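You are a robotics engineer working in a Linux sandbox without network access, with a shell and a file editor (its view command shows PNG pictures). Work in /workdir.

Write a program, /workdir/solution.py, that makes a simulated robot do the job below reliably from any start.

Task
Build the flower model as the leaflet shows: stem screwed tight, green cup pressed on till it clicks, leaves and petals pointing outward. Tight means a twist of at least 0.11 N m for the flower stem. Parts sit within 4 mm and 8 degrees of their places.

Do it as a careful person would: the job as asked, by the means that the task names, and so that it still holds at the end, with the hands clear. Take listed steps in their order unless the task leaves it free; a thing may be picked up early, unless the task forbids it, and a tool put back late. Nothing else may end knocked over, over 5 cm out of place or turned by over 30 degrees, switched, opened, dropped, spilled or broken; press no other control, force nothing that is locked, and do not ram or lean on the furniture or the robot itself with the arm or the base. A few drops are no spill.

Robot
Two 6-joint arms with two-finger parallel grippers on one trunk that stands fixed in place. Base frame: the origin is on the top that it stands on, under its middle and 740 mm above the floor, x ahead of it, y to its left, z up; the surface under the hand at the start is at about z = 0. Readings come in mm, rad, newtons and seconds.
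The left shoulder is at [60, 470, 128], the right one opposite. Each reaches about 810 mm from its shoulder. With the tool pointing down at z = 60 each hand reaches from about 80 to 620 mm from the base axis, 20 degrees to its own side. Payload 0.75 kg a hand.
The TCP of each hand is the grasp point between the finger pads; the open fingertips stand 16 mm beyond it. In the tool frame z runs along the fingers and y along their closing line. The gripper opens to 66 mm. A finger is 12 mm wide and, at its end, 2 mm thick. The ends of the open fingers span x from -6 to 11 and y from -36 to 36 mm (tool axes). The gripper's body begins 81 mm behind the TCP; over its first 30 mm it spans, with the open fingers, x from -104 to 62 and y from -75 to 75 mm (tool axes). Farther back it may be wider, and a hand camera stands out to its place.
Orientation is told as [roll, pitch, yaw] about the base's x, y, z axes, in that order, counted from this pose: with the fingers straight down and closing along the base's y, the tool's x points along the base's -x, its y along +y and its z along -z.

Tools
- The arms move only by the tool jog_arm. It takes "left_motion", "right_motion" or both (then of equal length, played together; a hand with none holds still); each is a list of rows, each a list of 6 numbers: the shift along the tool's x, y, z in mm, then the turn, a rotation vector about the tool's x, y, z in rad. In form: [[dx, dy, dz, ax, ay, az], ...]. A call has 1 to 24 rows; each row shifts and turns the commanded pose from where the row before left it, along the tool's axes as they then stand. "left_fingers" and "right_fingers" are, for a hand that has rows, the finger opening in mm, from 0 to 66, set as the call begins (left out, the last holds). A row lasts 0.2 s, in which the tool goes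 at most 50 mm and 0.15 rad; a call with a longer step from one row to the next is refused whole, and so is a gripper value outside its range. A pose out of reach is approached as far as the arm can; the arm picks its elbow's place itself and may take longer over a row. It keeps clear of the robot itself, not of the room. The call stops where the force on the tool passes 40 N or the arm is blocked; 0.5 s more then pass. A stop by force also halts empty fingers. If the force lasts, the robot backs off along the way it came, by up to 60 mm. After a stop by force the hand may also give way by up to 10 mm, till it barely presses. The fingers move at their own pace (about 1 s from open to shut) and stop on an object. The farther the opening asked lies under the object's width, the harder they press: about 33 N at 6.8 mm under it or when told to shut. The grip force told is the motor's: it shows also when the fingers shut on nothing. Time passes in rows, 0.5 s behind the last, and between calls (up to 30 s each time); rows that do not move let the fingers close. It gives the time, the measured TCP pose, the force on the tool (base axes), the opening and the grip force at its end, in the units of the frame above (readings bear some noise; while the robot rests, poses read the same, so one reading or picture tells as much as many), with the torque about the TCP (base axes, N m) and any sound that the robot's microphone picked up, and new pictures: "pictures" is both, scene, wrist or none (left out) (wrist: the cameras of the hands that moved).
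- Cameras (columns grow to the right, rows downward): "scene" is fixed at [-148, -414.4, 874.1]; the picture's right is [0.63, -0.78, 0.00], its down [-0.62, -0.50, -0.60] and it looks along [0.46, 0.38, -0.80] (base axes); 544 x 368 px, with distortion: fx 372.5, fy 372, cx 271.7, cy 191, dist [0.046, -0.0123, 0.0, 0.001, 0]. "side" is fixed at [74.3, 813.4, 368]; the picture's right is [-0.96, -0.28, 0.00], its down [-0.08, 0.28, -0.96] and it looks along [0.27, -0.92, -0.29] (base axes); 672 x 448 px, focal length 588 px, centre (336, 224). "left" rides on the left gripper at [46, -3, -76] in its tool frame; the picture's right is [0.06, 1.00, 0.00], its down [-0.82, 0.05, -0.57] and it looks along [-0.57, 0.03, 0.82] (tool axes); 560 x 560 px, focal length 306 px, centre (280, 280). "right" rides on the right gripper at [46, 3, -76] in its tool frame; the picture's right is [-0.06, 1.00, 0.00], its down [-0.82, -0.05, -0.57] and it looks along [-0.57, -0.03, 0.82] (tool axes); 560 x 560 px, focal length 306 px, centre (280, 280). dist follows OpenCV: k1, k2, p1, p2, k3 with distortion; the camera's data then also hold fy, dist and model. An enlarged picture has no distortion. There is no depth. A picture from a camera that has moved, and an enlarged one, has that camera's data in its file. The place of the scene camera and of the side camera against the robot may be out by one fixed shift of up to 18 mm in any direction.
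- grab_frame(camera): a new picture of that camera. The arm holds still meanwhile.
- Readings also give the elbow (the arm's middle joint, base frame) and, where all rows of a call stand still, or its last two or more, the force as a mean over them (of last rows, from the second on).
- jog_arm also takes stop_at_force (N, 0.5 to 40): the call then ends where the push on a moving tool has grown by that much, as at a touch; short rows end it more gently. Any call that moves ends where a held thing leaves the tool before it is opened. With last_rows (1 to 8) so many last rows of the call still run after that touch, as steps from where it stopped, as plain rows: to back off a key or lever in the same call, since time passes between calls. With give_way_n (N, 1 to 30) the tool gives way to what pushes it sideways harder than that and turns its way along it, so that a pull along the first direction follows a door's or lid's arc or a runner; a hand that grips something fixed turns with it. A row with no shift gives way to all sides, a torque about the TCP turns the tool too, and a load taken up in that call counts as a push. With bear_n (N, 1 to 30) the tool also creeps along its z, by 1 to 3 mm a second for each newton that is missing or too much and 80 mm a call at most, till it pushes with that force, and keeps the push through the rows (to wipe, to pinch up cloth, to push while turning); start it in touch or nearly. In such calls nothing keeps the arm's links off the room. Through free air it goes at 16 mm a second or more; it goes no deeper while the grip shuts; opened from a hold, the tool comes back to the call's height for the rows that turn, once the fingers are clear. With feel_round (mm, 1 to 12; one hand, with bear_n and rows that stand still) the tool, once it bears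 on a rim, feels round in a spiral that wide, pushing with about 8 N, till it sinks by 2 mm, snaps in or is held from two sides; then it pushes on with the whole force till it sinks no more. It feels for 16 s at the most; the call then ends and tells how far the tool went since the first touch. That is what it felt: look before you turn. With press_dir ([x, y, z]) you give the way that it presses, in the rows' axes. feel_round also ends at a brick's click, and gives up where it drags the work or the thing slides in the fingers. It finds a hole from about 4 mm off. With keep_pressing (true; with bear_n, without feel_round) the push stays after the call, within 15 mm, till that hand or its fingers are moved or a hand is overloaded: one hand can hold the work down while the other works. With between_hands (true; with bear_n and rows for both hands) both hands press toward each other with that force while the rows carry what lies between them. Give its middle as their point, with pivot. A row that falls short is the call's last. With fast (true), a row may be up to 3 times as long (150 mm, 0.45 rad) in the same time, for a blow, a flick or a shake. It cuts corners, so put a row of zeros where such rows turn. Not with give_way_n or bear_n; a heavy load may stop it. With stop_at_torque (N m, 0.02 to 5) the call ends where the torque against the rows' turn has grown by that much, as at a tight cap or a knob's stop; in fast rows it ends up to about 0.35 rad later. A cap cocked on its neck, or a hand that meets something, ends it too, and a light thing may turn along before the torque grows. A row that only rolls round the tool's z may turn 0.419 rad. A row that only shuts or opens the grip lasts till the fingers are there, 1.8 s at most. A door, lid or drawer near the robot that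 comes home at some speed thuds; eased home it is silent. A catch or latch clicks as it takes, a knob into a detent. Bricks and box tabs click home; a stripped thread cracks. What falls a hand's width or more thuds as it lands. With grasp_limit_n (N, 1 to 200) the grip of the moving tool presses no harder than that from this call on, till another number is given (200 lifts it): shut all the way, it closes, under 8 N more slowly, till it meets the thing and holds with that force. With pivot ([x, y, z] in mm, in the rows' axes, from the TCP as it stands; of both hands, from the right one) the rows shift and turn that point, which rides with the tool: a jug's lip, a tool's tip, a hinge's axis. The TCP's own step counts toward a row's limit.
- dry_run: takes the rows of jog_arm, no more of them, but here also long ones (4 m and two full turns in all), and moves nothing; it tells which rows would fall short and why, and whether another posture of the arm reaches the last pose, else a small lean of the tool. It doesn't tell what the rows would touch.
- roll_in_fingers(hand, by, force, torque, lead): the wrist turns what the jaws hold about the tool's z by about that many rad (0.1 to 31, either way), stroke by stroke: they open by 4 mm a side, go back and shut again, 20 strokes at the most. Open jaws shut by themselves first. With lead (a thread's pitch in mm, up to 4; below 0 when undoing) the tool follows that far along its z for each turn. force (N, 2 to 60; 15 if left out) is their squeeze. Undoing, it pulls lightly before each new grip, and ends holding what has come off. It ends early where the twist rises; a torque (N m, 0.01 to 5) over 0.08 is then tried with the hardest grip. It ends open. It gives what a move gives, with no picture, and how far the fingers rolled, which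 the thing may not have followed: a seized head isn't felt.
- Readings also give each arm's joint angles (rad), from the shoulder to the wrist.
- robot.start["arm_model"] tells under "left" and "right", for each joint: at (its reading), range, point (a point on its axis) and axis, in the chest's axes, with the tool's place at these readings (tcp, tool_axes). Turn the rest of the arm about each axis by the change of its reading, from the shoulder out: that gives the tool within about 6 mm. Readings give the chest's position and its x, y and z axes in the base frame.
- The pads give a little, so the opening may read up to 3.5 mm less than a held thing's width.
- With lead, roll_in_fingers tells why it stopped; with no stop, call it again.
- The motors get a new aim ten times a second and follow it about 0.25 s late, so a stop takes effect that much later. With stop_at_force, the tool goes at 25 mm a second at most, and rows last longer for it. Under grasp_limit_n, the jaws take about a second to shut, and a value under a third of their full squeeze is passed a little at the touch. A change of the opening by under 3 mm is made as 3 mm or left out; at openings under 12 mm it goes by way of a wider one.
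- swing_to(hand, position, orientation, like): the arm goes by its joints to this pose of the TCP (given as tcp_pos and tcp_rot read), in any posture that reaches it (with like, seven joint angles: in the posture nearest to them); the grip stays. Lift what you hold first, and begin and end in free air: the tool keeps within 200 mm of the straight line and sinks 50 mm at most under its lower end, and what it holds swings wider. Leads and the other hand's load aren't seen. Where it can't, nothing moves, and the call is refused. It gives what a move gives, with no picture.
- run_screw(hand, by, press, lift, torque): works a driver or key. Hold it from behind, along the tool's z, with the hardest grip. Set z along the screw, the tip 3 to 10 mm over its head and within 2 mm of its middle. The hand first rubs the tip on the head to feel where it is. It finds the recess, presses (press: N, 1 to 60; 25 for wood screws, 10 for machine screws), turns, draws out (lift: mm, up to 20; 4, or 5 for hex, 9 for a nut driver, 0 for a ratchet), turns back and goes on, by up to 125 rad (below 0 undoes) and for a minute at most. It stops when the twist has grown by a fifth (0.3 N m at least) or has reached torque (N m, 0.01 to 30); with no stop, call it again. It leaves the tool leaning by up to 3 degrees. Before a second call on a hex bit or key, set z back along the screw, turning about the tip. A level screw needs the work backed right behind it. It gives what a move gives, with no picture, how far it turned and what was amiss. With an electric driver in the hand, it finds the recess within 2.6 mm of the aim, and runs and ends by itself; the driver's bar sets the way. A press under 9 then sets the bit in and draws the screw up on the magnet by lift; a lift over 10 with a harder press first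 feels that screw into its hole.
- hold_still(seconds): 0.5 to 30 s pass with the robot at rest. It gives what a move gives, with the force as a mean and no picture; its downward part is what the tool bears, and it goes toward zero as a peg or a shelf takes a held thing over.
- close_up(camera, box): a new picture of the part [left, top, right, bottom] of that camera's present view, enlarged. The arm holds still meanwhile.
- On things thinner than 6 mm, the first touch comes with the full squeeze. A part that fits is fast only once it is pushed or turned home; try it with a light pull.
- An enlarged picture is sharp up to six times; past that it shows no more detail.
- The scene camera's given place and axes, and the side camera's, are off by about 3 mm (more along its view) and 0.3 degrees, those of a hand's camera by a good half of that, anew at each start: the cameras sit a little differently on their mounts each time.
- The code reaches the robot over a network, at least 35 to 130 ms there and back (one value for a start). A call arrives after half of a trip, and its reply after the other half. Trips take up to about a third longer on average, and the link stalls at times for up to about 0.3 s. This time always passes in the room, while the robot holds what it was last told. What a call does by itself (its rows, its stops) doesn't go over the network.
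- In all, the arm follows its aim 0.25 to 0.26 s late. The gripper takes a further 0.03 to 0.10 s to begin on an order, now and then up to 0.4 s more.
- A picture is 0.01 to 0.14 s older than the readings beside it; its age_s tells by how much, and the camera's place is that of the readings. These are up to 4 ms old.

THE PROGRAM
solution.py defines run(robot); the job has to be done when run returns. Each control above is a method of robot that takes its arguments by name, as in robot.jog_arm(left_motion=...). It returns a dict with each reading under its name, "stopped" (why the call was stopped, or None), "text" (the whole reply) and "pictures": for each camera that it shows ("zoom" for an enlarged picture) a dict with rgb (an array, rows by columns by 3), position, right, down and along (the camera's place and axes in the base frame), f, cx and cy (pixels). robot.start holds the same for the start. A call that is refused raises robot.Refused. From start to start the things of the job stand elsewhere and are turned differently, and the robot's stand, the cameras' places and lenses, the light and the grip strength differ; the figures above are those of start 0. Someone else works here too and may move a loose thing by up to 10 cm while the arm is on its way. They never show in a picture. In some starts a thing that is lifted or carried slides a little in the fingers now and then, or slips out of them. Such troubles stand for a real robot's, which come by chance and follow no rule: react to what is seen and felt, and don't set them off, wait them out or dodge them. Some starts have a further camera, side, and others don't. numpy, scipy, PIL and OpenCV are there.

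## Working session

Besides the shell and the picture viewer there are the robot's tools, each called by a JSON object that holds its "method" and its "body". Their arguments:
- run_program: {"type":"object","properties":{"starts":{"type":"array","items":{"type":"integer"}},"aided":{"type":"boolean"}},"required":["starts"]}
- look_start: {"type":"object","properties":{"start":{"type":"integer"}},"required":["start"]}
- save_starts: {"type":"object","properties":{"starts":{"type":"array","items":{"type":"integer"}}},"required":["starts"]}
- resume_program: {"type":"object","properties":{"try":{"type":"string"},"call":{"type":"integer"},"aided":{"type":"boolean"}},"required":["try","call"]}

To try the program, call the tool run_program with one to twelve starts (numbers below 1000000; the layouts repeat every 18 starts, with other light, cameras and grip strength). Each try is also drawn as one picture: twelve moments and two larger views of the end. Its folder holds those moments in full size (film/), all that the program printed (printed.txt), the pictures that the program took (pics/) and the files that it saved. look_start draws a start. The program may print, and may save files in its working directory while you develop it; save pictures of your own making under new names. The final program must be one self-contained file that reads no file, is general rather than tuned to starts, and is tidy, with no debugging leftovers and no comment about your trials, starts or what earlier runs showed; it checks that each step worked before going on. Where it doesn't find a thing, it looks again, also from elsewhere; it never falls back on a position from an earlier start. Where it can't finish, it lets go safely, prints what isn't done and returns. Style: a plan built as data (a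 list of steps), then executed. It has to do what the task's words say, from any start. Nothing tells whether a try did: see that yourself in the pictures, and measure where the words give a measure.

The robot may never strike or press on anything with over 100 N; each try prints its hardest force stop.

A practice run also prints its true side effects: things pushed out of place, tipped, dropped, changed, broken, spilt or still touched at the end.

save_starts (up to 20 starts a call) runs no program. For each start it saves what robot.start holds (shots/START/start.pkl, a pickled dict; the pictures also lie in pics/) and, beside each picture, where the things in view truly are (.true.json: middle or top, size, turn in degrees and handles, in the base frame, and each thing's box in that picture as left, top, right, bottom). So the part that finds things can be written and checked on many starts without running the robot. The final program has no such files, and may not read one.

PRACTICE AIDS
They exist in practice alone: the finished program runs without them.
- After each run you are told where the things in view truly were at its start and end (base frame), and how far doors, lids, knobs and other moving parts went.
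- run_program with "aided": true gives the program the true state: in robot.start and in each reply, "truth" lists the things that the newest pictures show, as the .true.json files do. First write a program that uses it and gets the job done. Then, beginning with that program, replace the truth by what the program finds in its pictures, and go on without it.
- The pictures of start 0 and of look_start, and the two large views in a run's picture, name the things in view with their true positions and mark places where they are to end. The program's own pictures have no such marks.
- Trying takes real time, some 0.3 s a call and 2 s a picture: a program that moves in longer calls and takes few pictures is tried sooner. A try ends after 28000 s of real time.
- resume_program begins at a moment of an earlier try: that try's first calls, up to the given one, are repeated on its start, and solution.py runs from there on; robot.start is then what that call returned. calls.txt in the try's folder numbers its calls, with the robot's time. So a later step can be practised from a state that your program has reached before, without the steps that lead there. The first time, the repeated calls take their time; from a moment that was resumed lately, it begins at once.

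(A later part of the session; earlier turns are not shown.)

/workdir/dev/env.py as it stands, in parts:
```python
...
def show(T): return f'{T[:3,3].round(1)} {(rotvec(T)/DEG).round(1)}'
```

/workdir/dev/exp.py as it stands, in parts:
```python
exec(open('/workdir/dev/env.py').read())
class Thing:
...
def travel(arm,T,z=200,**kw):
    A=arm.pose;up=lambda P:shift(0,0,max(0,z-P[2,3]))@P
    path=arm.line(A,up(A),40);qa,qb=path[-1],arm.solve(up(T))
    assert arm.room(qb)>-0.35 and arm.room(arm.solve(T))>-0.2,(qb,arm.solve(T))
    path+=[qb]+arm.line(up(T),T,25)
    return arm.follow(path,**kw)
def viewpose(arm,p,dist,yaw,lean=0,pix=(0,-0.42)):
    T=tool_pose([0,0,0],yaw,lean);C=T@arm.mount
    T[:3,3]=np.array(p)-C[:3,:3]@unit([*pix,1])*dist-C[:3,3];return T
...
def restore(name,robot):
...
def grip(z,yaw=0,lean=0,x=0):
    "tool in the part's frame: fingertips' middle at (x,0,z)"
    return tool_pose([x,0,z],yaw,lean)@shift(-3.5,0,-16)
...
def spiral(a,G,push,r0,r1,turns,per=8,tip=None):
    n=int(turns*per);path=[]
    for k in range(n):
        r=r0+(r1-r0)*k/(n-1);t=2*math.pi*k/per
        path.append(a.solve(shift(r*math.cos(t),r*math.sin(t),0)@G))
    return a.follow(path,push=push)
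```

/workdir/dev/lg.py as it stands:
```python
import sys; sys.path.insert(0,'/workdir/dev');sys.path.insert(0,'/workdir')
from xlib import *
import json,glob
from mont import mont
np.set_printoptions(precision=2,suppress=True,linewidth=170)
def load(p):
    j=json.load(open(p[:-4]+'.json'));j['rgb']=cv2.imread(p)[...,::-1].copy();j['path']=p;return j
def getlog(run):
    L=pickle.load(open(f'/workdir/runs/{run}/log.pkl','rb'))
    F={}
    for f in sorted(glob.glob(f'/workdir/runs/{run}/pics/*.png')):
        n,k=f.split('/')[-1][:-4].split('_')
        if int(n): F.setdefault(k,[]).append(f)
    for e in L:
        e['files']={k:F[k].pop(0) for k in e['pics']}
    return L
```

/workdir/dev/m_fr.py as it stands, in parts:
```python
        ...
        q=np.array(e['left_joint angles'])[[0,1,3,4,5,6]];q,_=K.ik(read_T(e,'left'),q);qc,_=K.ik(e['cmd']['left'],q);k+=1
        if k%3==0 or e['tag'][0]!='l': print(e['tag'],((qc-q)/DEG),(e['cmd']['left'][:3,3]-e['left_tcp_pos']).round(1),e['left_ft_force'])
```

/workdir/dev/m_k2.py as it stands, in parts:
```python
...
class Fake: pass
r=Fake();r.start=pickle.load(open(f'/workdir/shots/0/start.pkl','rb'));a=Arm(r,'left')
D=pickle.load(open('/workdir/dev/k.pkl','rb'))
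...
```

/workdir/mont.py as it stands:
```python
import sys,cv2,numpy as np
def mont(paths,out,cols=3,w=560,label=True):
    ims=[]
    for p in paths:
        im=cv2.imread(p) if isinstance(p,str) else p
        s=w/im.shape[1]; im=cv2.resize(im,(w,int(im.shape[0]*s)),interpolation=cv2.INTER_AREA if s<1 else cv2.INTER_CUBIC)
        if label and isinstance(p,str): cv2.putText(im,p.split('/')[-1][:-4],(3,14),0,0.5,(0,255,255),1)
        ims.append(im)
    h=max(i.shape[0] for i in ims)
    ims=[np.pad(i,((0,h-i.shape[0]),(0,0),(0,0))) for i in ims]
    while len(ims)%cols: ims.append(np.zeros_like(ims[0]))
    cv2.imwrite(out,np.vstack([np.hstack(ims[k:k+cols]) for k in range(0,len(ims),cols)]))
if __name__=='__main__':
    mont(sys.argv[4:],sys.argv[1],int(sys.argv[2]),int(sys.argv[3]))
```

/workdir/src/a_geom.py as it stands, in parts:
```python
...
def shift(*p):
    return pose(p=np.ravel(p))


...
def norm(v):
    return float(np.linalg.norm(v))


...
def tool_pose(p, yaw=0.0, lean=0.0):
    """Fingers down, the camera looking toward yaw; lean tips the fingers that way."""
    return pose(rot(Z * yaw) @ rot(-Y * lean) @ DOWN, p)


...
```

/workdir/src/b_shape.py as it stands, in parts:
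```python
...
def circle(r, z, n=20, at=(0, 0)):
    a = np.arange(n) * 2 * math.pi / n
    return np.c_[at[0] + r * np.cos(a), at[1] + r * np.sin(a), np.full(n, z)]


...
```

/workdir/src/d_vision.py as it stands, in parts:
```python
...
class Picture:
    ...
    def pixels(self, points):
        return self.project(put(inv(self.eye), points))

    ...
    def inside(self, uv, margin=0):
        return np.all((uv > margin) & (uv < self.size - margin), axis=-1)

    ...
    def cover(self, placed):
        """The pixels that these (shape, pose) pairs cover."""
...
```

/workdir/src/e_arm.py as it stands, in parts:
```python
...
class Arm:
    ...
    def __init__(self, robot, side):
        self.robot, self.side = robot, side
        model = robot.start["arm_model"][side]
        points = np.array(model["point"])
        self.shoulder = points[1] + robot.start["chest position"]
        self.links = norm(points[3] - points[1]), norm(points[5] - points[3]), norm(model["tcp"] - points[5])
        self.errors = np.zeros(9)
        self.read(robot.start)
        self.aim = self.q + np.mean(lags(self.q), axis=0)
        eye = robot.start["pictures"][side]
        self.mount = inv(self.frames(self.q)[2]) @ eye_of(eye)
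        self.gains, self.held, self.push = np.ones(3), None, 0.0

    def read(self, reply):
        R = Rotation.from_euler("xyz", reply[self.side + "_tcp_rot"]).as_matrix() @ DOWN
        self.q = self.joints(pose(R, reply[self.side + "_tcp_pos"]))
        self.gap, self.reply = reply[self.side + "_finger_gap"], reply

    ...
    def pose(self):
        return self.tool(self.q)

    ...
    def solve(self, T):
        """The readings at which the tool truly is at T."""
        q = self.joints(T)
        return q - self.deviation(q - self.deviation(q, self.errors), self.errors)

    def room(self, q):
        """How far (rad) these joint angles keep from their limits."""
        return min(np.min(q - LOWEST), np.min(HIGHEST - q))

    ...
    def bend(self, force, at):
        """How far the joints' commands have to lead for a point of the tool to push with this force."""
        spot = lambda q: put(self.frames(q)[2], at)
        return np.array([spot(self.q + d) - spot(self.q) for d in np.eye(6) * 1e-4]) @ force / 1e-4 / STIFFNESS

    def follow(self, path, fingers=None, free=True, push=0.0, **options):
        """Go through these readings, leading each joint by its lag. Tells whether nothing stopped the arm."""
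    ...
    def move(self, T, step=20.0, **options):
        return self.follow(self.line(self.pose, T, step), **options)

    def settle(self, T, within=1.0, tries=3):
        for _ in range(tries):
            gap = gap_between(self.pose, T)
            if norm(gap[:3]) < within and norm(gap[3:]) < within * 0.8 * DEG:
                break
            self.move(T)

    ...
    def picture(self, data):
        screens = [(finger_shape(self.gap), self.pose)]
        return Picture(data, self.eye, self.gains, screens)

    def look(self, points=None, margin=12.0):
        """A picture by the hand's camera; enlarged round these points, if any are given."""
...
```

View /workdir/v/a.png

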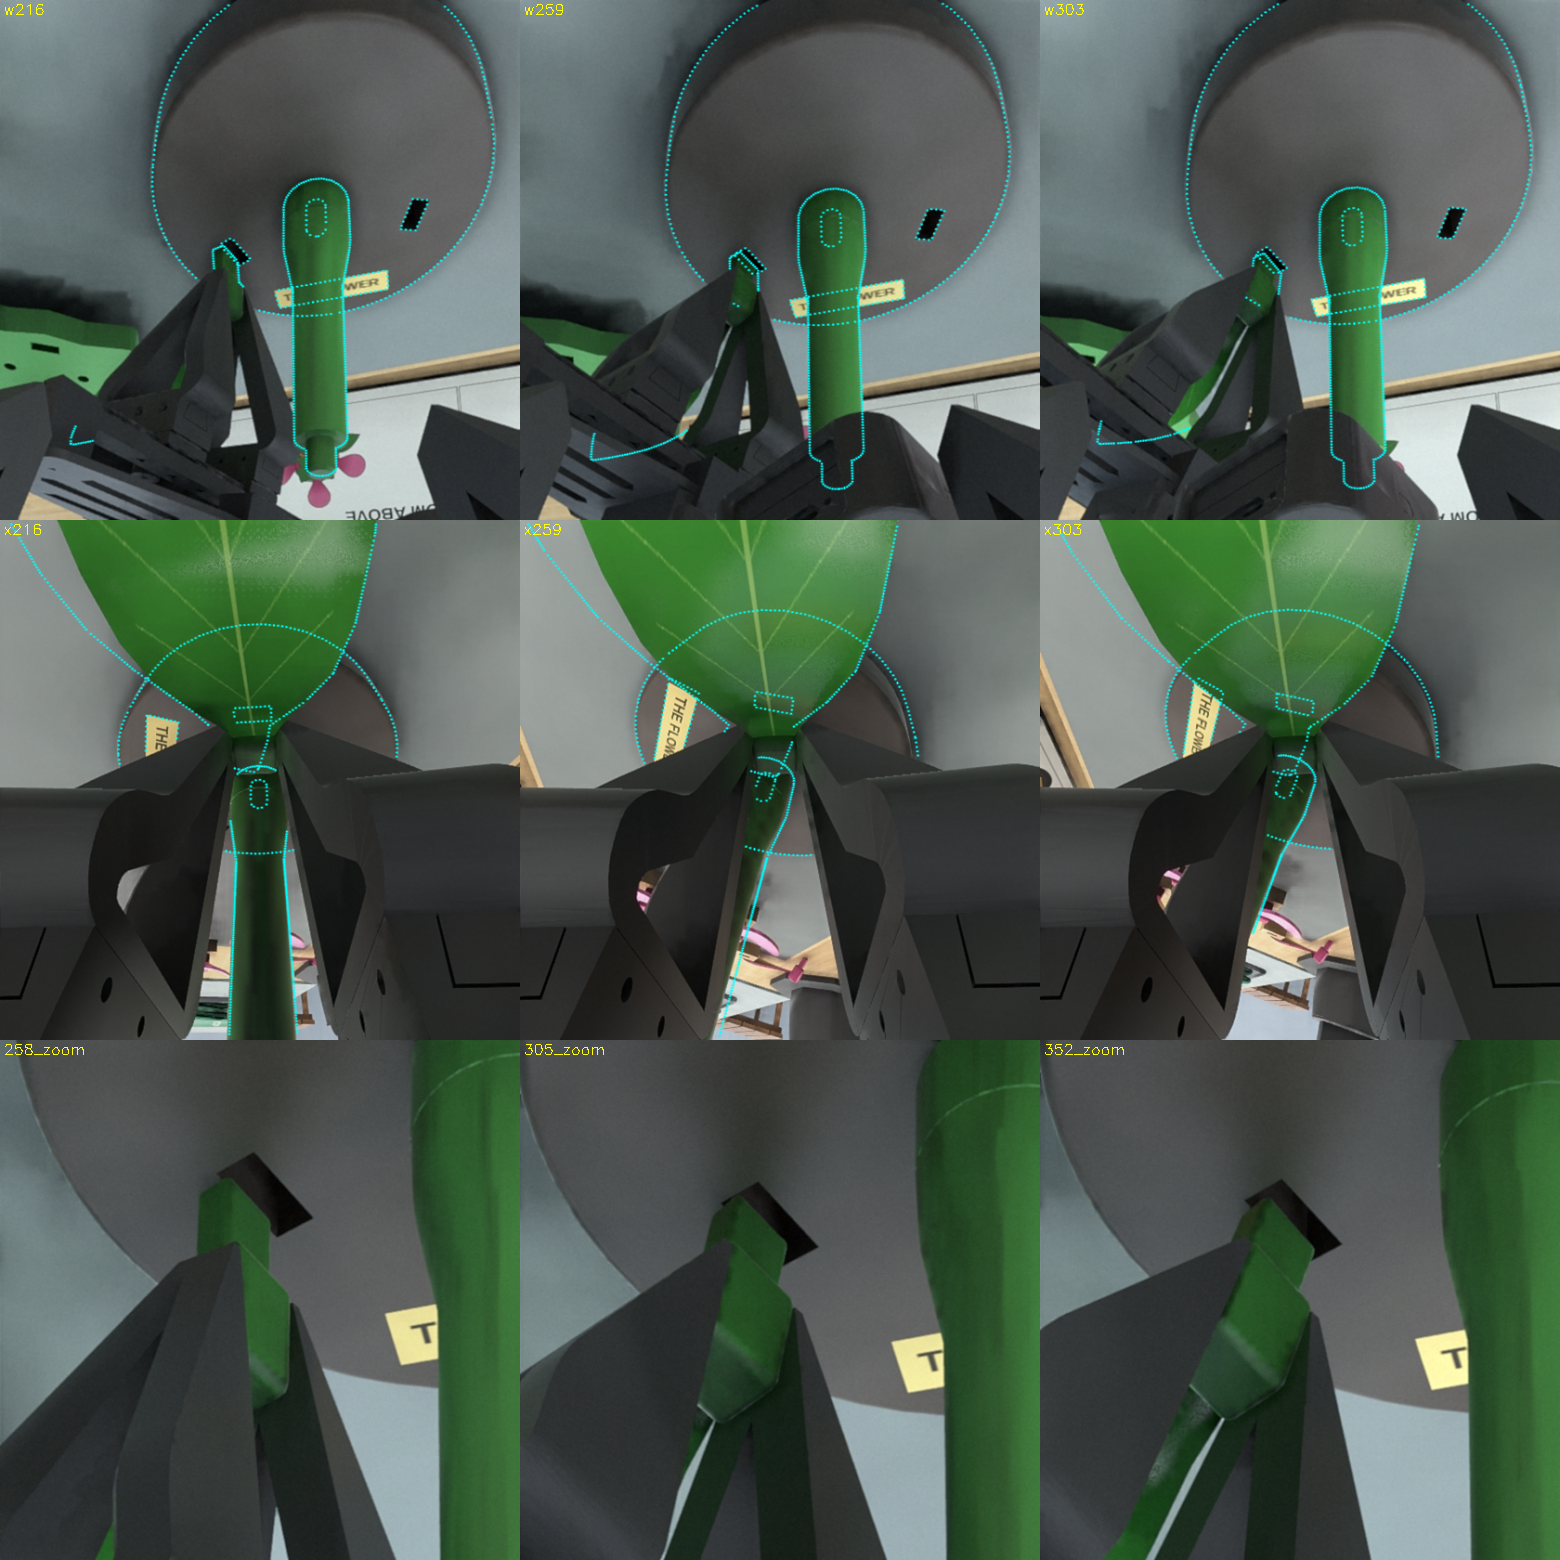

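```bash
cd /workdir; cat >> dev/exp.py <<'E'
def keep(name,P,T,arm=None):
    pickle.dump(dict(rgb=np.clip(P.rgb,0,255).astype(np.uint8),f=P.f,cx=P.centre[0],cy=P.centre[1],eye=P.eye,T=T,screens=[(round(float(s.points[0,1]),2),t) for s,t in P.screens],hand=arm and (arm.pose,arm.gap)),open(f'/workdir/dev/views/{name}.pkl','wb'))
def showoff(R,a,o,kind,rel,name,spot,poses):
    side=1 if o.side=='left' else -1
    V=viewpose(o,spot,190,-side*90*DEG,60*DEG);print(o.solve(V));travel(o,V,200)
    for k,(yaw,lean) in enumerate(poses):
        T=tool_pose([0,0,0],yaw*DEG,lean*DEG);T[:3,3]=spot-put(T@rel,kind.shape.middle)
        if a.room(a.solve(T))<0: print('skip',yaw,lean,a.solve(T));continue
        if k==0: travel(a,T,200)
        else: a.follow([a.solve(T)])
        P=o.look(put(a.pose@rel,kind.shape.points),14);keep(f'{name}{k}',P,a.pose@rel,a)
        if k<2: keep(f'{name}own{k}',a.look(),a.pose@rel,a)
E
mkdir -p dev/views; cat > solution.py <<'E'
exec(open('/workdir/dev/exp.py').read())
def run(robot):
    R,L,a,B,base,cup=restore('leaf',robot);seat=a.seat
    rel=inv(grip(4,180*DEG,10*DEG));H=a.pose;P0=L.pose
    travel(L,tool_pose([250,250,260],-90*DEG),260)
    showoff(R,a,L,LEAF,rel,'leaf',np.array([330,-90,230]),[(90,0),(45,0),(0,0),(0,-25),(135,0),(180,0),(180,25),(90,25),(90,-15)])
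    travel(L,tool_pose([250,250,260],-90*DEG),260)
    goal=lambda x,y,z,tilt=(0,0,0):seat@shift(x,y,z)@pose(rot(np.array(tilt)*DEG))@shift(0,0,14)@inv(rel)
    here=lambda:show(inv(seat)@a.pose@rel@shift(0,0,-14))
    down=lambda f:a.bend(-Z*f,put(rel,[0,0,-14]))
    travel(a,goal(0,0,10),250)
    for tilt in((0,0,0),(3,3,0)):
      for off in((0,0),(1.2,0),(0,1.2),(-1.2,-1.2),(0,-2),(2,1)):
        a.move(shift(0,0,4-(inv(seat)@a.pose@rel)[2,3]+14)@a.pose,3);G=goal(*off,3,tilt);a.move(G,3);a.settle(G,0.6);h=here()
        G=goal(*off,-1,tilt);a.move(G,1.5,push=down(4));t=here()
        spiral(a,G,down(4),0.5,2.8,3);print(tilt,off,'touch',t,'spiral',here())
E
```

```text
(no output)
```

{"method": "resume_program", "body": {"try": "014_start0", "call": 209}}

```text
start 0: the program ran to its end; ended at 425 s after 95 calls; force stops 0; side effects: flower leaf1 is still touched; picture: runs/019_start0/film.png
truly, at the start (base frame, mm): flower model base middle [338.0, -11.0, 26.0], turned 87.0 degrees; model petal middle [213.0, 347.0, 5.0], turned 25.0 degrees; model petal middle [345.0, 284.0, 35.0], turned -90.0 degrees; model petal middle [430.0, 284.0, 35.0], turned -90.0 degrees; model petal middle [300.0, 164.0, 35.0], turned -90.0 degrees; model petal middle [390.0, 164.0, 35.0], turned -90.0 degrees; model leaf middle [460.0, -340.0, 41.0], turned -90.0 degrees; model leaf middle [341.0, -431.0, 3.0], turned -166.0 degrees; model stamen middle [253.0, -195.0, 44.0], turned -90.0 degrees; model stamen middle [253.0, -237.0, 44.0], turned -90.0 degrees; model stamen middle [253.0, -279.0, 44.0], turned -90.0 degrees; model stamen middle [253.0, -321.0, 44.0], turned -90.0 degrees; model stamen middle [253.0, -363.0, 44.0], turned -90.0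 degrees; model pistil middle [278.0, -137.0, 47.0], turned 37.0 degrees; flower stem middle [305.0, -230.0, 67.0], turned -90.0 degrees; sepal cup middle [400.0, -195.0, 34.0], turned -90.0 degrees
truly, at the end (base frame, mm): flower model base middle [340.0, -12.0, 26.0], turned 85.0 degrees; model petal middle [213.0, 348.0, 5.0], turned 25.0 degrees; model petal middle [345.0, 284.0, 35.0], turned -90.0 degrees; model petal middle [430.0, 284.0, 35.0], turned -90.0 degrees; model petal middle [300.0, 164.0, 35.0], turned -90.0 degrees; model petal middle [390.0, 164.0, 35.0], turned -90.0 degrees; model leaf middle [362.0, -99.0, 65.0], turned -74.0 degrees; model leaf middle [341.0, -431.0, 3.0], turned -166.0 degrees; model stamen middle [253.0, -195.0, 44.0], turned -90.0 degrees; model stamen middle [253.0, -237.0, 44.0], turned -90.0 degrees; model stamen middle [253.0, -279.0, 44.0], turned -90.0 degrees; model stamen middle [253.0, -321.0, 44.0], turned -90.0 degrees; model stamen middle [253.0, -363.0, 44.0], turned -90.0 degrees; model pistil middle [278.0, -137.0, 47.0], turned 37.0 degrees; flower stem middle [340.0, -12.0, 91.0], turned 60.0 degrees; sepal cup middle [400.0, -195.0, 34.0], turned -90.0 degrees
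[-0.83  0.34  1.32 -0.9   0.83  1.17]
skip 0 -25 [0.76 1.04 0.19 0.4  2.21 0.99]
skip 90 -15 [ 1.04  1.11 -0.01 -0.14  2.28 -0.56]
(0, 0, 0) (0, 0) touch [ 0.2 -0.7 -0.9] [-0.1  0.1  0.2] spiral [-1.  -2.1 -4.8] [ 0.1 -0.1  0.7]
(0, 0, 0) (1.2, 0) touch [ 2.2 -0.2 -0.9] [-0.  -0.1 -0.3] spiral [ 1.4 -2.  -0.8] [-0.4 -0.1  0.4]
(0, 0, 0) (0, 1.2) touch [ 1.1  0.7 -0.9] [-0.  -0.1  0. ] spiral [-1.  -2.2 -5.9] [-0.5 -0.3  0.4]
(0, 0, 0) (-1.2, -1.2) touch [-0.8 -2.2 -2.3] [ 0.1 -0.4  0.4] spiral [-0.9 -2.1 -4.3] [-0.1 -0.2  0.3]
(0, 0, 0) (0, -2) touch [ 1.3 -1.5 -1. ] [ 0.  -0.2 -0.1] spiral [-0.9 -2.3 -4.6] [0.  0.1 0.5]
(0, 0, 0) (2, 1) touch [ 3.4  1.3 -0.9] [ 0.2 -0.3  0.2] spiral [ 4.  -1.3 -0.9] [-0.3 -0.3  0.3]
(3, 3, 0) (0, 0) touch [ 1.1 -2.2 -0.9] [2.8 2.7 0.1] spiral [ 1.6 -1.9 -0.8] [2.7 2.7 0.8]
(3, 3, 0) (1.2, 0) touch [ 2.2  0.9 -0.6] [ 3.2  2.8 -0.2] spiral [ 3.7  0.6 -0.6] [ 3.1  2.9 -0. ]
(3, 3, 0) (0, 1.2) touch [ 1.   0.3 -0.6] [2.8 2.7 0.1] spiral [-1.2 -1.7 -2.9] [3.  2.9 0.6]
(3, 3, 0) (-1.2, -1.2) touch [-1.1 -1.7 -3.7] [2.7 2.9 0. ] spiral [-1.  -1.8 -5.7] [2.9 3.  0.5]
(3, 3, 0) (0, -2) touch [ 0.8 -0.8 -0.5] [3.1 2.9 0.3] spiral [ 3.3 -3.3 -0.7] [2.8 2.8 0.6]
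(3, 3, 0) (2, 1) touch [ 2.5 -1.4 -0.7] [2.7 2.8 0.3] spiral [ 3.4  0.9 -0.5] [2.9 3.  0.4]
```

```bash
cd /workdir; rm -f v/*.png; python mont.py v/a.png 4 400 runs/019_start0/pics/*zoom.png; grep -n "shapefit" -A32 dev/vis.py | head -70
```

```text
22:def shapefit(make,p,free,views,rounds=6,reach=2.5,sig=None,verbose=True):
23-    "views: list of [picture,pose]; joint Gauss-Newton of poses and parameters"
24-    p=dict(p);p0=dict(p);n=len(free);sig=sig or {}
25-    for it in range(rounds):
26-        S=make(p);dS=[]
27-        for k in free: dS.append((make({**p,k:p[k]+0.01}).points-S.points)/0.01)
28-        dS=np.array(dS)
29-        H=np.diag([1/sig.get(k,3.)**2 for k in free]);g=H@np.array([p0[k]-p[k] for k in free]);res=[];keep=[]
30-        for v in views:
31-            P,T=v[:2];scr=joined([P.triangles(*o) for o in P.screens]) if P.screens else None
32-            l=outline(P,S,T,scr,400)
33-            if l is None: keep.append(None);continue
34-            sc=P.f/np.median(put(inv(P.eye)@T,l.points)[:,2]);span=max(3,reach*sc)
35-            off,m=find_edges(P,l,span);uv,J=edge_rows(P,T,l.points,l.normals)
36-            D=dS[:,l.ends[:,0]]*(1-l.share)+dS[:,l.ends[:,1]]*l.share
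37-            B=np.einsum('kij,ij->ik',D,J[:,:3])
38-            w=ramp(m,0.05,0.45)/(1+(off/(0.4*span))**2)**2/(0.25*span)**2*0.3
39-            A=J.T@(J*w[:,None])+(v[2] if len(v)>2 else belief(T,20,0.2));C=J.T@(B*w[:,None]);a=J.T@(w*off)
40-            Ai=np.linalg.inv(A);H=H+B.T@(B*w[:,None])-C.T@Ai@C;g=g+B.T@(w*off)-C.T@Ai@a
41-            keep.append((Ai,C,a));res.append(np.median(np.abs(off[m>0.1]))/sc if (m>0.1).any() else 9)
42-        d=np.linalg.solve(H,g)
43-        for k,x in zip(free,d): p[k]+=x
44-        for v,kp in zip(views,keep):
45-            if kp: v[1]=v[1]@step_of(kp[0]@(kp[2]-kp[1]@d))
46-        reach=max(0.6,reach*0.75)
47-    sd=np.sqrt(np.diag(np.linalg.inv(H)))
48-    if verbose: print('res mm',np.round(res,2));print(', '.join(f'{k}={p[k]:.2f}({s:.2f})' for k,s in zip(free,sd)))
49-    return p
50-def multi(P,S,T0,yaws=(0,),reach=10,good=0.75,spread=12,pr=None,rolls=(0,)):
51-    best=None
52-    for dx in((0,0),(1,0),(-1,0),(0,1),(0,-1),(1,1),(-1,1),(1,-1),(-1,-1)):
53-        for a in yaws:
54-          for ro in rolls:
```

View /workdir/v/a.png

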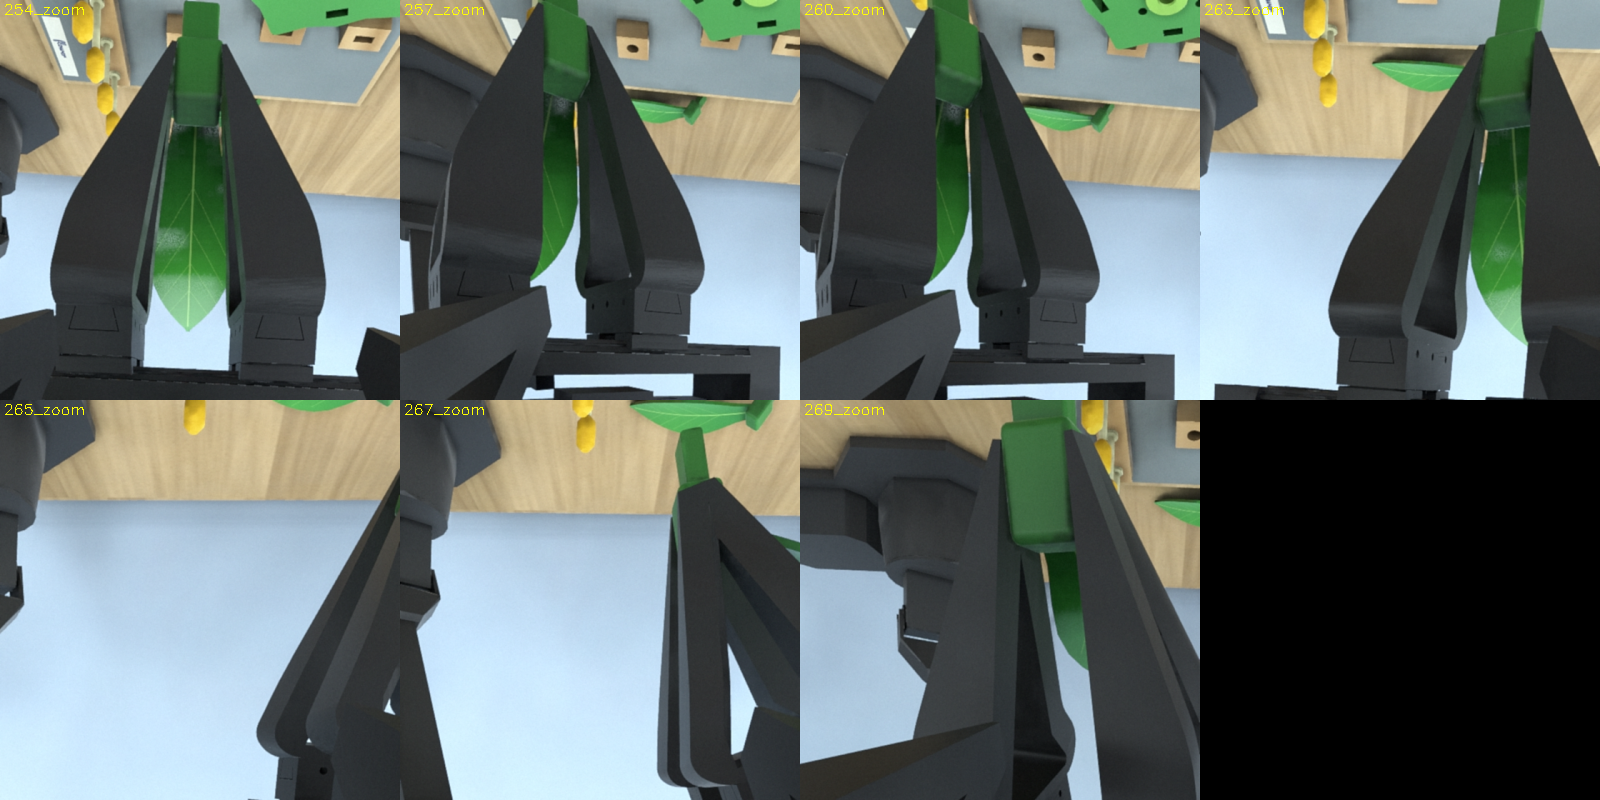

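```bash
cd /workdir; sed -n 1,26p runs/019_start0/calls.log | cut -c1-330; cat dev/m_petal.py; grep -n "def blade\|def petal\|def leaf\|^LEAF\|^PETAL" -A9 dev/shapes0.py | head -60; sed -n 1,21p dev/vis.py; sed -n 54,80p dev/vis.py
```

```text
210 t=271.6 jog_arm {'left_motion': 13} pos [252.7, 250.6, 260.3] F [-3.3, 5.0, -3.8] M [0.08, 0.04, 0.01] gap 65.9 0.1 | 
211 t=274.4 jog_arm {'left_motion': 11} pos [330.7, 3.2, 286.2] F [-4.8, 6.3, -1.7] M [0.15, 0.0, -0.18] gap 65.9 0.0 | 
212 t=276.6 jog_arm {'right_motion': 8} pos [331.6, -48.7, 219.2] F [-7.7, -9.9, -5.7] M [0.0, -0.13, 0.0] gap 12.4 32.9 | 
213 t=None close_up {'camera': 'left', 'box': [143, 0, 411, 268]} 
214 t=None grab_frame {'camera': 'right'} 
215 t=278.5 jog_arm {'right_motion': 6} pos [318.4, -33.8, 218.2] F [-19.4, -11.0, -10.0] M [-0.45, -1.36, 1.6] gap 12.4 33.1 | 
216 t=None close_up {'camera': 'left', 'box': [73, 0, 363, 290]} 
217 t=None grab_frame {'camera': 'right'} 
218 t=279.8 jog_arm {'right_motion': 7} pos [316.3, -33.6, 215.5] F [-8.4, -14.5, -10.1] M [0.13, 0.03, -0.06] gap 12.4 33.6 | stops so far: 1 | stopped in row 3 (right hand): the arm was blocked (hand on the other arm); the commanded pose is now the measured one
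219 t=None close_up {'camera': 'left', 'box': [68, 0, 354, 286]} 
220 t=282.6 jog_arm {'right_motion': 10} pos [332.6, -72.8, 220.3] F [-1.9, -4.9, -1.6] M [-0.1, 0.08, -0.16] gap 12.4 33.2 | stops so far: 2 | stopped in row 10 (right hand): the arm was blocked (hand on the other arm); the commanded pose is now the measured one
221 t=None close_up {'camera': 'left', 'box': [186, 32, 416, 262]} 
222 t=285.1 jog_arm {'right_motion': 9} pos [319.9, -111.1, 224.6] F [21.9, 9.5, 3.0] M [-0.02, 1.39, -1.13] gap 12.4 32.5 | stops so far: 2
223 t=None close_up {'camera': 'left', 'box': [219, 74, 411, 266]} 
224 t=286.5 jog_arm {'right_motion': 4} pos [305.3, -107.0, 241.3] F [0.2, -19.6, -11.7] M [0.28, 0.63, -1.26] gap 12.4 32.9 | stops so far: 2
225 t=None close_up {'camera': 'left', 'box': [196, 55, 410, 269]} 
226 t=289.4 jog_arm {'right_motion': 11} pos [285.5, -24.6, 247.4] F [6.0, 8.9, 4.2] M [-0.08, 0.0, 0.1] gap 12.4 32.1 | stops so far: 2
227 t=None close_up {'camera': 'left', 'box': [51, 0, 308, 257]} 
228 t=292.3 jog_arm {'left_motion': 11} pos [239.8, 237.5, 260.5] F [4.0, -5.5, 1.9] M [-0.2, -0.02, -0.03] gap 65.9 0.1 | stops so far: 2
229 t=295.1 jog_arm {'right_motion': 11} pos [338.5, -40.8, 79.9] F [1.2, 0.7, 2.3] M [-0.17, 0.08, 0.04] gap 12.4 33.1 | stops so far: 2
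230 t=296.5 jog_arm {'right_motion': 4} pos [339.4, -39.8, 71.7] F [1.9, 0.9, 2.9] M [-0.15, 0.08, 0.04] gap 12.4 33.1 | stops so far: 2
231 t=298.2 jog_arm {'right_motion': 6} pos [346.8, -50.4, 67.7] F [7.8, 11.0, -1.8] M [-0.03, 0.1, -0.03] gap 12.4 33.3 | stops so far: 2
232 t=299.0 jog_arm {'right_motion': 1} pos [350.1, -51.1, 69.4] F [-6.6, -8.1, -1.0] M [0.17, -0.04, 0.0] gap 12.4 33.0 | stops so far: 2
233 t=299.9 jog_arm {'right_motion': 1} pos [350.0, -52.6, 68.5] F [-0.1, 0.0, 1.4] M [0.06, -0.15, 0.01] gap 12.4 33.2 | stops so far: 2
234 t=300.7 jog_arm {'right_motion': 1} pos [352.0, -52.8, 67.9] F [8.7, 10.5, -1.3] M [-0.08, 0.19, 0.01] gap 12.4 33.0 | stops so far: 2
235 t=301.9 jog_arm {'right_motion': 3} pos [350.5, -53.4, 65.0] F [2.5, 2.5, 12.0] M [-0.3, 0.11, 0.02] gap 12.4 33.2 | stops so far: 2
exec(open('/workdir/dev/vis.py').read())
files=[(0,f'/workdir/runs/003_start0/pics/0{n}_zoom.png') for n in(10,12,14,17,19)]
for st in(7,13): files+=[(st,e['files']['zoom']) for e in getlog(f'004_start{st}') if e['tag']=='model petal']
p=PETAL;views=[]
S=petal_shape(p)
for st,f in files:
    P=pic(f);t=inview(P,truth(st,'petal'));r=multi(P,S,tpose(t,[39.5,0,16.5]),good=0.3,rolls=(0,15,-15) if t['tilt']>5 else (0,));views.append([P,r.pose])
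free=[k for k in p if k not in('t','hy','ty','tx')]
for rep in range(3):
    p=shapefit(petal_shape,p,free,views,reach=3-rep,verbose=rep==2)
    S=petal_shape(p)
    if rep<2:
        for v in views:
            r=multi(v[0],S,v[1],reach=6,good=0.7,spread=3,rolls=(0,10,-10));v[1]=r.pose
print([round(fit([P],S,T,1).score,2) for P,T in views])
print(S.points.min(0),S.points.max(0))
pickle.dump((p,[(P.path,T) for P,T in views]),open('/workdir/dev/petal.pkl','wb'))
mont([draw(P,[(S,T)]) for P,T in views[:1]+views[3:4]+views[6:9:2]+views[10:11]+views[15:16]],'/workdir/v/a.png',3,540)
27:def blade(stations,cupping,thick,paint):
28-    s=np.linspace(-1,1,7);rings=[]
29-    for x,z,w in stations:
30-        top=np.c_[np.full(7,x),w*s,z+cupping*(w*s)**2]
31-        rings.append(np.vstack([top-[0,0,thick],top[::-1]]))
32-    return loft(rings,paint)
33:def blade_shape(p,n,paints):
34-    L=p['L'];t=np.array(p['t'])
35-    from scipy.interpolate import CubicSpline
36-    z=CubicSpline(np.linspace(0,1,5),[p[f'z{k}'] for k in range(5)])(t)
37-    st=[(p['hx']-0.5+(L-p['hx']+0.5)*t[k],z[k],p[f'w{k}']) for k in range(n)]
38-    return Shape(*grip_block(p,paints[0]),blade(st,p['k']/1000,p['th'],paints[1])),st
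39-TP=[0,.1,.2,.3,.4,.5,.6,.7,.78,.85,.91,.96,.99,1]
40:PETAL=dict(hx=6.5,hy=8.5,h=18,r=1.5,ch=1,tx=2.7,ty=6.7,tl=11,L=85,k=8,th=3,t=TP,z0=12,z1=23,z2=32,z3=39,z4=44,**{f'w{k}':w for k,w in enumerate([8,11,15,20,24,28,30.5,31,29,26,21,14,7,2])})
41:def petal_shape(p): return blade_shape(p,14,('magenta','pink'))[0]
42-TL=[0,.08,.16,.25,.35,.45,.55,.65,.75,.85,.93,1]
43:LEAF=dict(hx=6,hy=8.5,h=20,r=1.5,ch=1,tx=2.7,ty=6.7,tl=11,L=94,k=8,th=3,t=TL,z0=14,z1=31,z2=44,z3=53,z4=57,**{f'w{k}':w for k,w in enumerate([8,10,14,18,21,22,21,19,15,10,5.5,1])})
44:def leaf_shape(p): return blade_shape(p,12,('green','green'))[0]
45-def prof(p,n): return [(p[f'r{k}'],p[f'z{k}']) for k in range(n)]
46-def pd(L): return {**{f'r{k}':a[0] for k,a in enumerate(L)},**{f'z{k}':a[1] for k,a in enumerate(L)}}
47-PISTIL=pd([(3.8,-11),(4.7,-10),(4.7,0),(9,0.01),(13,10),(12,18),(8,27),(4,32),(4,52),(8,57),(8,65),(4,67)])
48-def pistil_shape(p): return Shape(lathe(prof(p,12),'lime'))
49-STAMEN=pd([(2,-11),(2.7,-10),(2.7,0),(5,0.01),(5,2),(2.7,2.01),(2.7,37),(7,42),(7,54),(3,59)])
50-def stamen_shape(p): return Shape(lathe(prof(p,10),['cream']*6+['yellow']*3))
51-STEM=pd([(13,0),(13,14),(10,40),(9,105),(5,105.01),(5,116),(4,117)])
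52-def stem_shape(p): return Shape(lathe(prof(p,7),'green',n=24))
import sys,json,glob,pickle,os,time
sys.path.insert(0,'/workdir');sys.path.insert(0,'/workdir/dev')
from mont import mont
for f in sorted(glob.glob('/workdir/src/[a-d]_*.py')): exec(compile(open(f).read(),f,'exec'))
exec(open('/workdir/dev/shapes0.py').read())
from lg import getlog,load
from xlib import read_T,cam_T,Kin
np.set_printoptions(precision=2,suppress=True,linewidth=170)
def eye_of(d):
    E=cam_T(d);U,_,V=np.linalg.svd(E[:3,:3]);E[:3,:3]=U@V;return E
def pic(path,gains=None):
    d=load(path);p=Picture(d,eye_of(d));p.path=path;return p
def draw(p,items,scale=1):
    im=cv2.resize(np.clip(p.rgb,0,255).astype(np.uint8)[...,::-1].copy(),None,fx=scale,fy=scale,interpolation=cv2.INTER_CUBIC)
    for it in items:
        sh,T=it[:2]
        scr=joined([p.triangles(*o) for o in p.screens]) if p.screens else None
        l=outline(p,sh,T,scr,400)
        if l is None: continue
        for u in l.uv: cv2.circle(im,tuple(((u*scale-0.5)*16).astype(int)),10,it[2] if len(it)>2 else (255,255,0),-1,cv2.LINE_AA,4)
    return im
          for ro in rolls:
            T=shift(dx[0]*spread,dx[1]*spread,0)@T0@turn(Z,a*DEG)@turn(X,ro*DEG)
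            r=fit([P],S,T,reach,pr(T) if pr else belief(T,15,0.1,about=S.middle))
            if best is None or r.score*min(r.seen,100)>best.score*min(best.seen,100): best=r
            if best.score>good: return best
    return best
def truth(start,name): return [t for t in json.load(open(f'/workdir/shots/{start}/pics/000_scene.true.json'))['things'] if name in t['name']]
def tpose(t,mid): return shift(t['centre'])@turn(Z,t['yaw']*DEG)@turn(Y,t['tilt']*DEG)@shift(-np.array(mid))
def inview(P,ts):
    return min(ts,key=lambda t:norm(P.pixels(np.array(t['centre']))-P.size/2))
```

```bash
cd /workdir; rm -f v/*.png; python mont.py v/a.png 3 544 shots/{1,3,7,9,10,12}/pics/000_scene.png; cat dev/m_lay.py | head -30; python - <<'E'
import json
for s in (7,):
    for t in json.load(open(f'/workdir/shots/{s}/pics/000_scene.true.json'))['things']: print({k:v for k,v in t.items() if k!='box'})
E
```

```text
exec(open('/workdir/dev/vis.py').read())
for s in range(18):
    th={}
    for f in glob.glob(f'/workdir/shots/{s}/pics/*.true.json'):
        for t in json.load(open(f))['things']: th[(t['name'],tuple(t['centre']))]=t
    g=lambda n:[t for t in th.values() if n in t['name']]
    b=g('base')[0];c=np.array(b['centre'][:2])
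    DL,DR=norm(c-[60,470]),norm(c-[60,-470])
    cup=g('cup');st=g('stem');sm=sorted(t['centre'][:2] for t in g('stamen'))
    print(s,'base',c,b['yaw'],'DL %.0f DR %.0f'%(DL,DR),'cup',[(t['centre'][:2],t['yaw']) for t in cup],'stem',[(t['centre'][:2],t['tilt']) for t in st],'pist',[(t['centre'],t['tilt']) for t in g('pistil')],'sta',sm[0],[t['tilt'] for t in g('stamen') if t['tilt']>3])
    print('     leaves',[(t['centre'],t['yaw'],t['tilt']) for t in g('leaf') if t['tilt']>5],'petals',[(t['centre'],t['yaw'],t['tilt']) for t in g('petal') if t['tilt']>5])
{'name': 'flower model base', 'centre': [271.0, -22.0, 26.0], 'size': [132.0, 132.0, 36.0], 'yaw': -19.0, 'tilt': 0, 'foot_top_z': [8.0, 44.0]}
{'name': 'model petal', 'centre': [194.0, 219.0, 8.0], 'size': [92.0, 62.0, 55.0], 'yaw': -5.0, 'tilt': 26, 'foot_top_z': [-37.0, 53.0]}
{'name': 'model petal', 'centre': [345.0, 284.0, 35.0], 'size': [92.0, 62.0, 55.0], 'yaw': -90.0, 'tilt': 3, 'foot_top_z': [5.0, 64.0]}
{'name': 'model petal', 'centre': [496.0, 319.0, 5.0], 'size': [92.0, 62.0, 55.0], 'yaw': 106.0, 'tilt': 29, 'foot_top_z': [-41.0, 52.0]}
{'name': 'model petal', 'centre': [300.0, 164.0, 35.0], 'size': [92.0, 62.0, 55.0], 'yaw': -90.0, 'tilt': 3, 'foot_top_z': [5.0, 64.0]}
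{'name': 'model petal', 'centre': [390.0, 164.0, 35.0], 'size': [92.0, 62.0, 55.0], 'yaw': -90.0, 'tilt': 3, 'foot_top_z': [5.0, 64.0]}
{'name': 'model leaf', 'centre': [460.0, -340.0, 41.0], 'size': [100.0, 44.0, 68.0], 'yaw': -90.0, 'tilt': 3, 'foot_top_z': [5.0, 78.0]}
{'name': 'model leaf', 'centre': [395.0, -340.0, 41.0], 'size': [100.0, 44.0, 68.0], 'yaw': -90.0, 'tilt': 3, 'foot_top_z': [5.0, 78.0]}
{'name': 'model stamen', 'centre': [253.0, -195.0, 44.0], 'size': [14.0, 14.0, 70.0], 'yaw': -90.0, 'tilt': 0, 'foot_top_z': [9.0, 79.0]}
{'name': 'model stamen', 'centre': [253.0, -237.0, 44.0], 'size': [14.0, 14.0, 70.0], 'yaw': -90.0, 'tilt': 0, 'foot_top_z': [9.0, 79.0]}
{'name': 'model stamen', 'centre': [253.0, -279.0, 44.0], 'size': [14.0, 14.0, 70.0], 'yaw': -90.0, 'tilt': 0, 'foot_top_z': [9.0, 79.0]}
{'name': 'model stamen', 'centre': [253.0, -321.0, 44.0], 'size': [14.0, 14.0, 70.0], 'yaw': -90.0, 'tilt': 0, 'foot_top_z': [9.0, 79.0]}
{'name': 'model stamen', 'centre': [253.0, -363.0, 44.0], 'size': [14.0, 14.0, 70.0], 'yaw': -90.0, 'tilt': 0, 'foot_top_z': [9.0, 79.0]}
{'name': 'model pistil', 'centre': [220.0, -485.0, 11.0], 'size': [26.0, 26.0, 78.0], 'yaw': -174.0, 'tilt': 96, 'foot_top_z': [-8.0, 31.0]}
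{'name': 'flower stem', 'centre': [305.0, -230.0, 67.0], 'size': [26.0, 26.0, 117.0], 'yaw': -90.0, 'tilt': 0, 'foot_top_z': [8.0, 125.0]}
{'name': 'sepal cup', 'centre': [400.0, -195.0, 34.0], 'size': [148.0, 141.0, 51.0], 'yaw': -90.0, 'tilt': 0, 'foot_top_z': [8.0, 59.0]}
```

View /workdir/v/a.png

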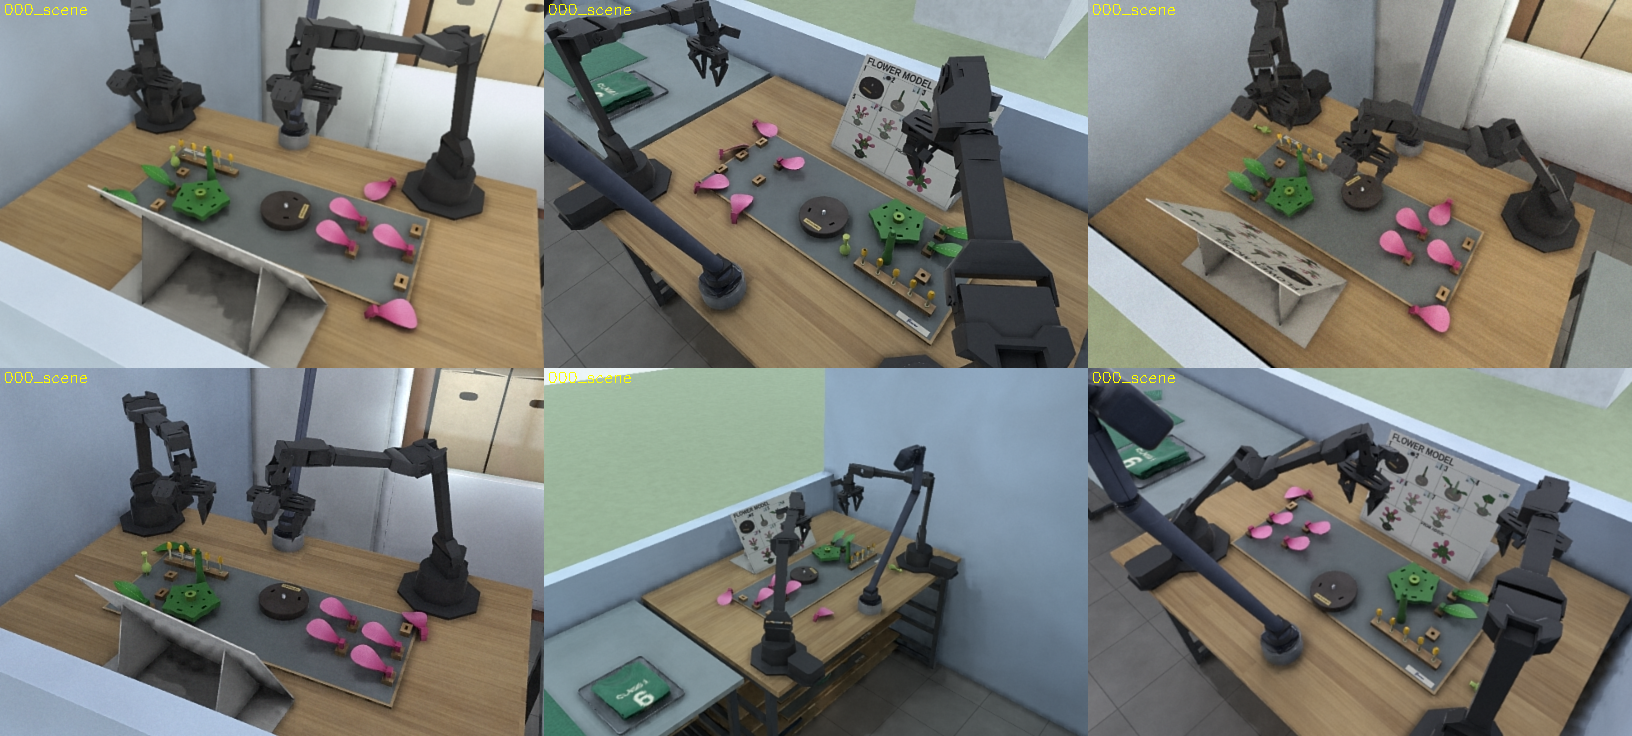

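```bash
cd /workdir; cat > dev/m_cov.py <<'E'
exec(open('/workdir/dev/env.py').read())
class Fake: pass
r=Fake();r.start=pickle.load(open(f'/workdir/shots/0/start.pkl','rb'));A=[Arm(r,'left'),Arm(r,'right')]
for s in range(18):
    st=pickle.load(open(f'/workdir/shots/{s}/start.pkl','rb'));print(s,st['left_tcp_pos'],st['right_tcp_pos'],st['left_tcp_rot'],st['arm_model']['left']['point'][1],st['chest position'])
xs,ys=np.meshgrid(np.arange(700,-100,-4.),np.arange(700,-700,-4.),indexing='ij');G=np.stack([xs,ys,0*xs+10],-1)
cnt=np.zeros(xs.shape)
for a,sg in zip(A,(1,-1)):
  for b,rad,z,yaw,lean in((5,300,330,-90,-5),(-25,330,330,70,0),(-55,340,320,0,5),(-65,330,320,-90,10),(-85,280,330,100,-10)):
    T=tool_pose(a.shoulder*[1,1,0]+rot(Z*sg*b*DEG)@X*rad+Z*z,sg*(b+yaw)*DEG,lean*DEG);a.q=a.solve(T);print(T[:3,3].round(),a.q,round(a.room(a.q),2))
    P=a.picture(r.start['pictures'][a.side]);cv=P.cover(P.screens);uv=P.pixels(G);loc=put(inv(P.eye),G)
    ok=P.inside(uv,5)&(loc[...,2]>0)&(np.linalg.norm(loc,axis=-1)<620);u=np.clip(uv,0,559).astype(int);cnt+=ok&~cv[u[...,1],u[...,0]]
im=cv2.applyColorMap((np.clip(cnt,0,4)*63).astype(np.uint8),cv2.COLORMAP_VIRIDIS);im=cv2.resize(im,None,fx=2.8,fy=2.8,interpolation=0)
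px=lambda x,y:(int((700-y)*0.7),int((700-x)*0.7))
cv2.rectangle(im,px(530,490),px(20,-490),(0,0,255))
for y in(470,-470): cv2.circle(im,px(60,y),70,(255,255,255))
a=A[0];a.read(r.start);P=a.picture(r.start['pictures']['left']);p=np.clip(P.rgb,0,255).astype(np.uint8)[...,::-1].copy();p[P.cover(P.screens),2]=150
cv2.imwrite('/workdir/v/a.png',np.hstack([im[:560],p]))
E
rm -f v/*.png; python dev/m_cov.py
```

```text
0 [287.2, 25.7, 225.4] [401.2, -428.9, 266.4] [0.016, 0.007, -0.006] [60.0, 470.0, 0.0] [0.0, 0.1, 127.8]
1 [321.1, 146.0, 269.2] [356.0, -218.0, 227.7] [0.011, 0.01, -0.004] [60.0, 470.0, 0.0] [0.1, 0.0, 127.9]
2 [335.1, 107.5, 226.4] [268.6, -105.3, 273.7] [0.014, 0.011, -0.005] [60.0, 470.0, 0.0] [0.1, -0.1, 128.0]
3 [395.4, 469.6, 203.2] [278.6, -311.7, 338.8] [0.002, 0.014, 0.0] [60.0, 470.0, 0.0] [0.0, -0.0, 128.0]
4 [349.4, 45.5, 225.4] [416.8, -382.4, 258.7] [0.014, 0.009, -0.005] [60.0, 470.0, 0.0] [-0.0, 0.0, 127.8]
5 [289.2, -1.0, 228.4] [400.4, -362.2, 249.9] [0.005, 0.002, -0.005] [60.0, 470.0, 0.0] [0.1, -0.0, 128.0]
6 [288.0, 8.9, 225.5] [332.6, -253.0, 281.9] [0.015, 0.007, -0.005] [60.0, 470.0, 0.0] [0.0, -0.0, 128.0]
7 [349.7, 40.1, 225.4] [321.5, -266.5, 227.9] [0.014, 0.009, -0.007] [60.0, 470.0, 0.0] [-0.1, -0.1, 128.0]
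8 [347.5, 57.4, 225.4] [340.5, -315.0, 304.8] [0.016, 0.01, -0.007] [60.0, 470.0, 0.0] [-0.0, 0.1, 128.1]
9 [331.7, 119.1, 247.7] [325.1, -136.9, 226.6] [0.012, 0.01, -0.004] [60.0, 470.0, 0.0] [-0.1, 0.0, 128.1]
10 [345.5, 70.5, 225.9] [326.7, -261.1, 265.5] [0.012, 0.008, -0.005] [60.0, 470.0, 0.0] [0.0, 0.1, 127.9]
11 [285.6, 38.8, 271.9] [401.9, -404.0, 283.4] [0.012, 0.009, -0.005] [60.0, 470.0, 0.0] [0.0, -0.0, 128.1]
12 [350.5, 38.5, 225.4] [433.5, -360.5, 227.4] [0.014, 0.009, -0.005] [60.0, 470.0, 0.0] [0.1, 0.0, 127.9]
13 [335.2, 107.9, 226.5] [344.5, -235.2, 227.3] [0.012, 0.009, -0.005] [60.0, 470.0, 0.0] [0.1, -0.0, 128.0]
14 [281.7, 60.0, 278.8] [338.6, -244.2, 227.7] [0.014, 0.009, -0.007] [60.0, 470.0, 0.0] [0.2, -0.0, 128.0]
15 [348.0, 53.3, 225.0] [340.7, -240.9, 227.4] [0.014, 0.01, -0.005] [60.0, 470.0, 0.0] [0.0, 0.1, 127.8]
16 [349.0, 49.7, 225.2] [306.4, -175.4, 247.7] [0.016, 0.01, -0.005] [60.0, 470.0, 0.0] [0.0, -0.1, 128.0]
17 [286.6, 30.5, 268.9] [404.2, -283.6, 227.4] [0.016, 0.007, -0.007] [60.0, 470.0, 0.0] [0.1, 0.0, 128.0]
[359. 496. 330.] [0.03 0.05 1.19 0.09 1.9  1.54] 0.25
[359. 331. 330.] [-0.44  0.15  1.08  0.    1.91 -1.22] 0.24
[255. 192. 320.] [-0.96  0.12  1.16 -0.    1.78  0.  ] 0.37
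[199. 171. 320.] [-1.03  0.15  1.13 -0.18  1.88  1.62] 0.27
[ 84. 191. 330.] [-1.36 -0.03  1.28 -0.18  1.87 -1.68] 0.28
[ 359. -496.  330.] [-0.03  0.05  1.19 -0.09  1.9  -1.54] 0.25
[ 359. -330.  330.] [0.44 0.15 1.08 0.   1.91 1.22] 0.24
[ 255. -191.  320.] [ 0.96  0.12  1.16  0.    1.78 -0.  ] 0.37
[ 199. -171.  320.] [ 1.03  0.15  1.13  0.18  1.88 -1.62] 0.27
[  84. -191.  330.] [ 1.36 -0.03  1.29  0.18  1.87  1.68] 0.28
```

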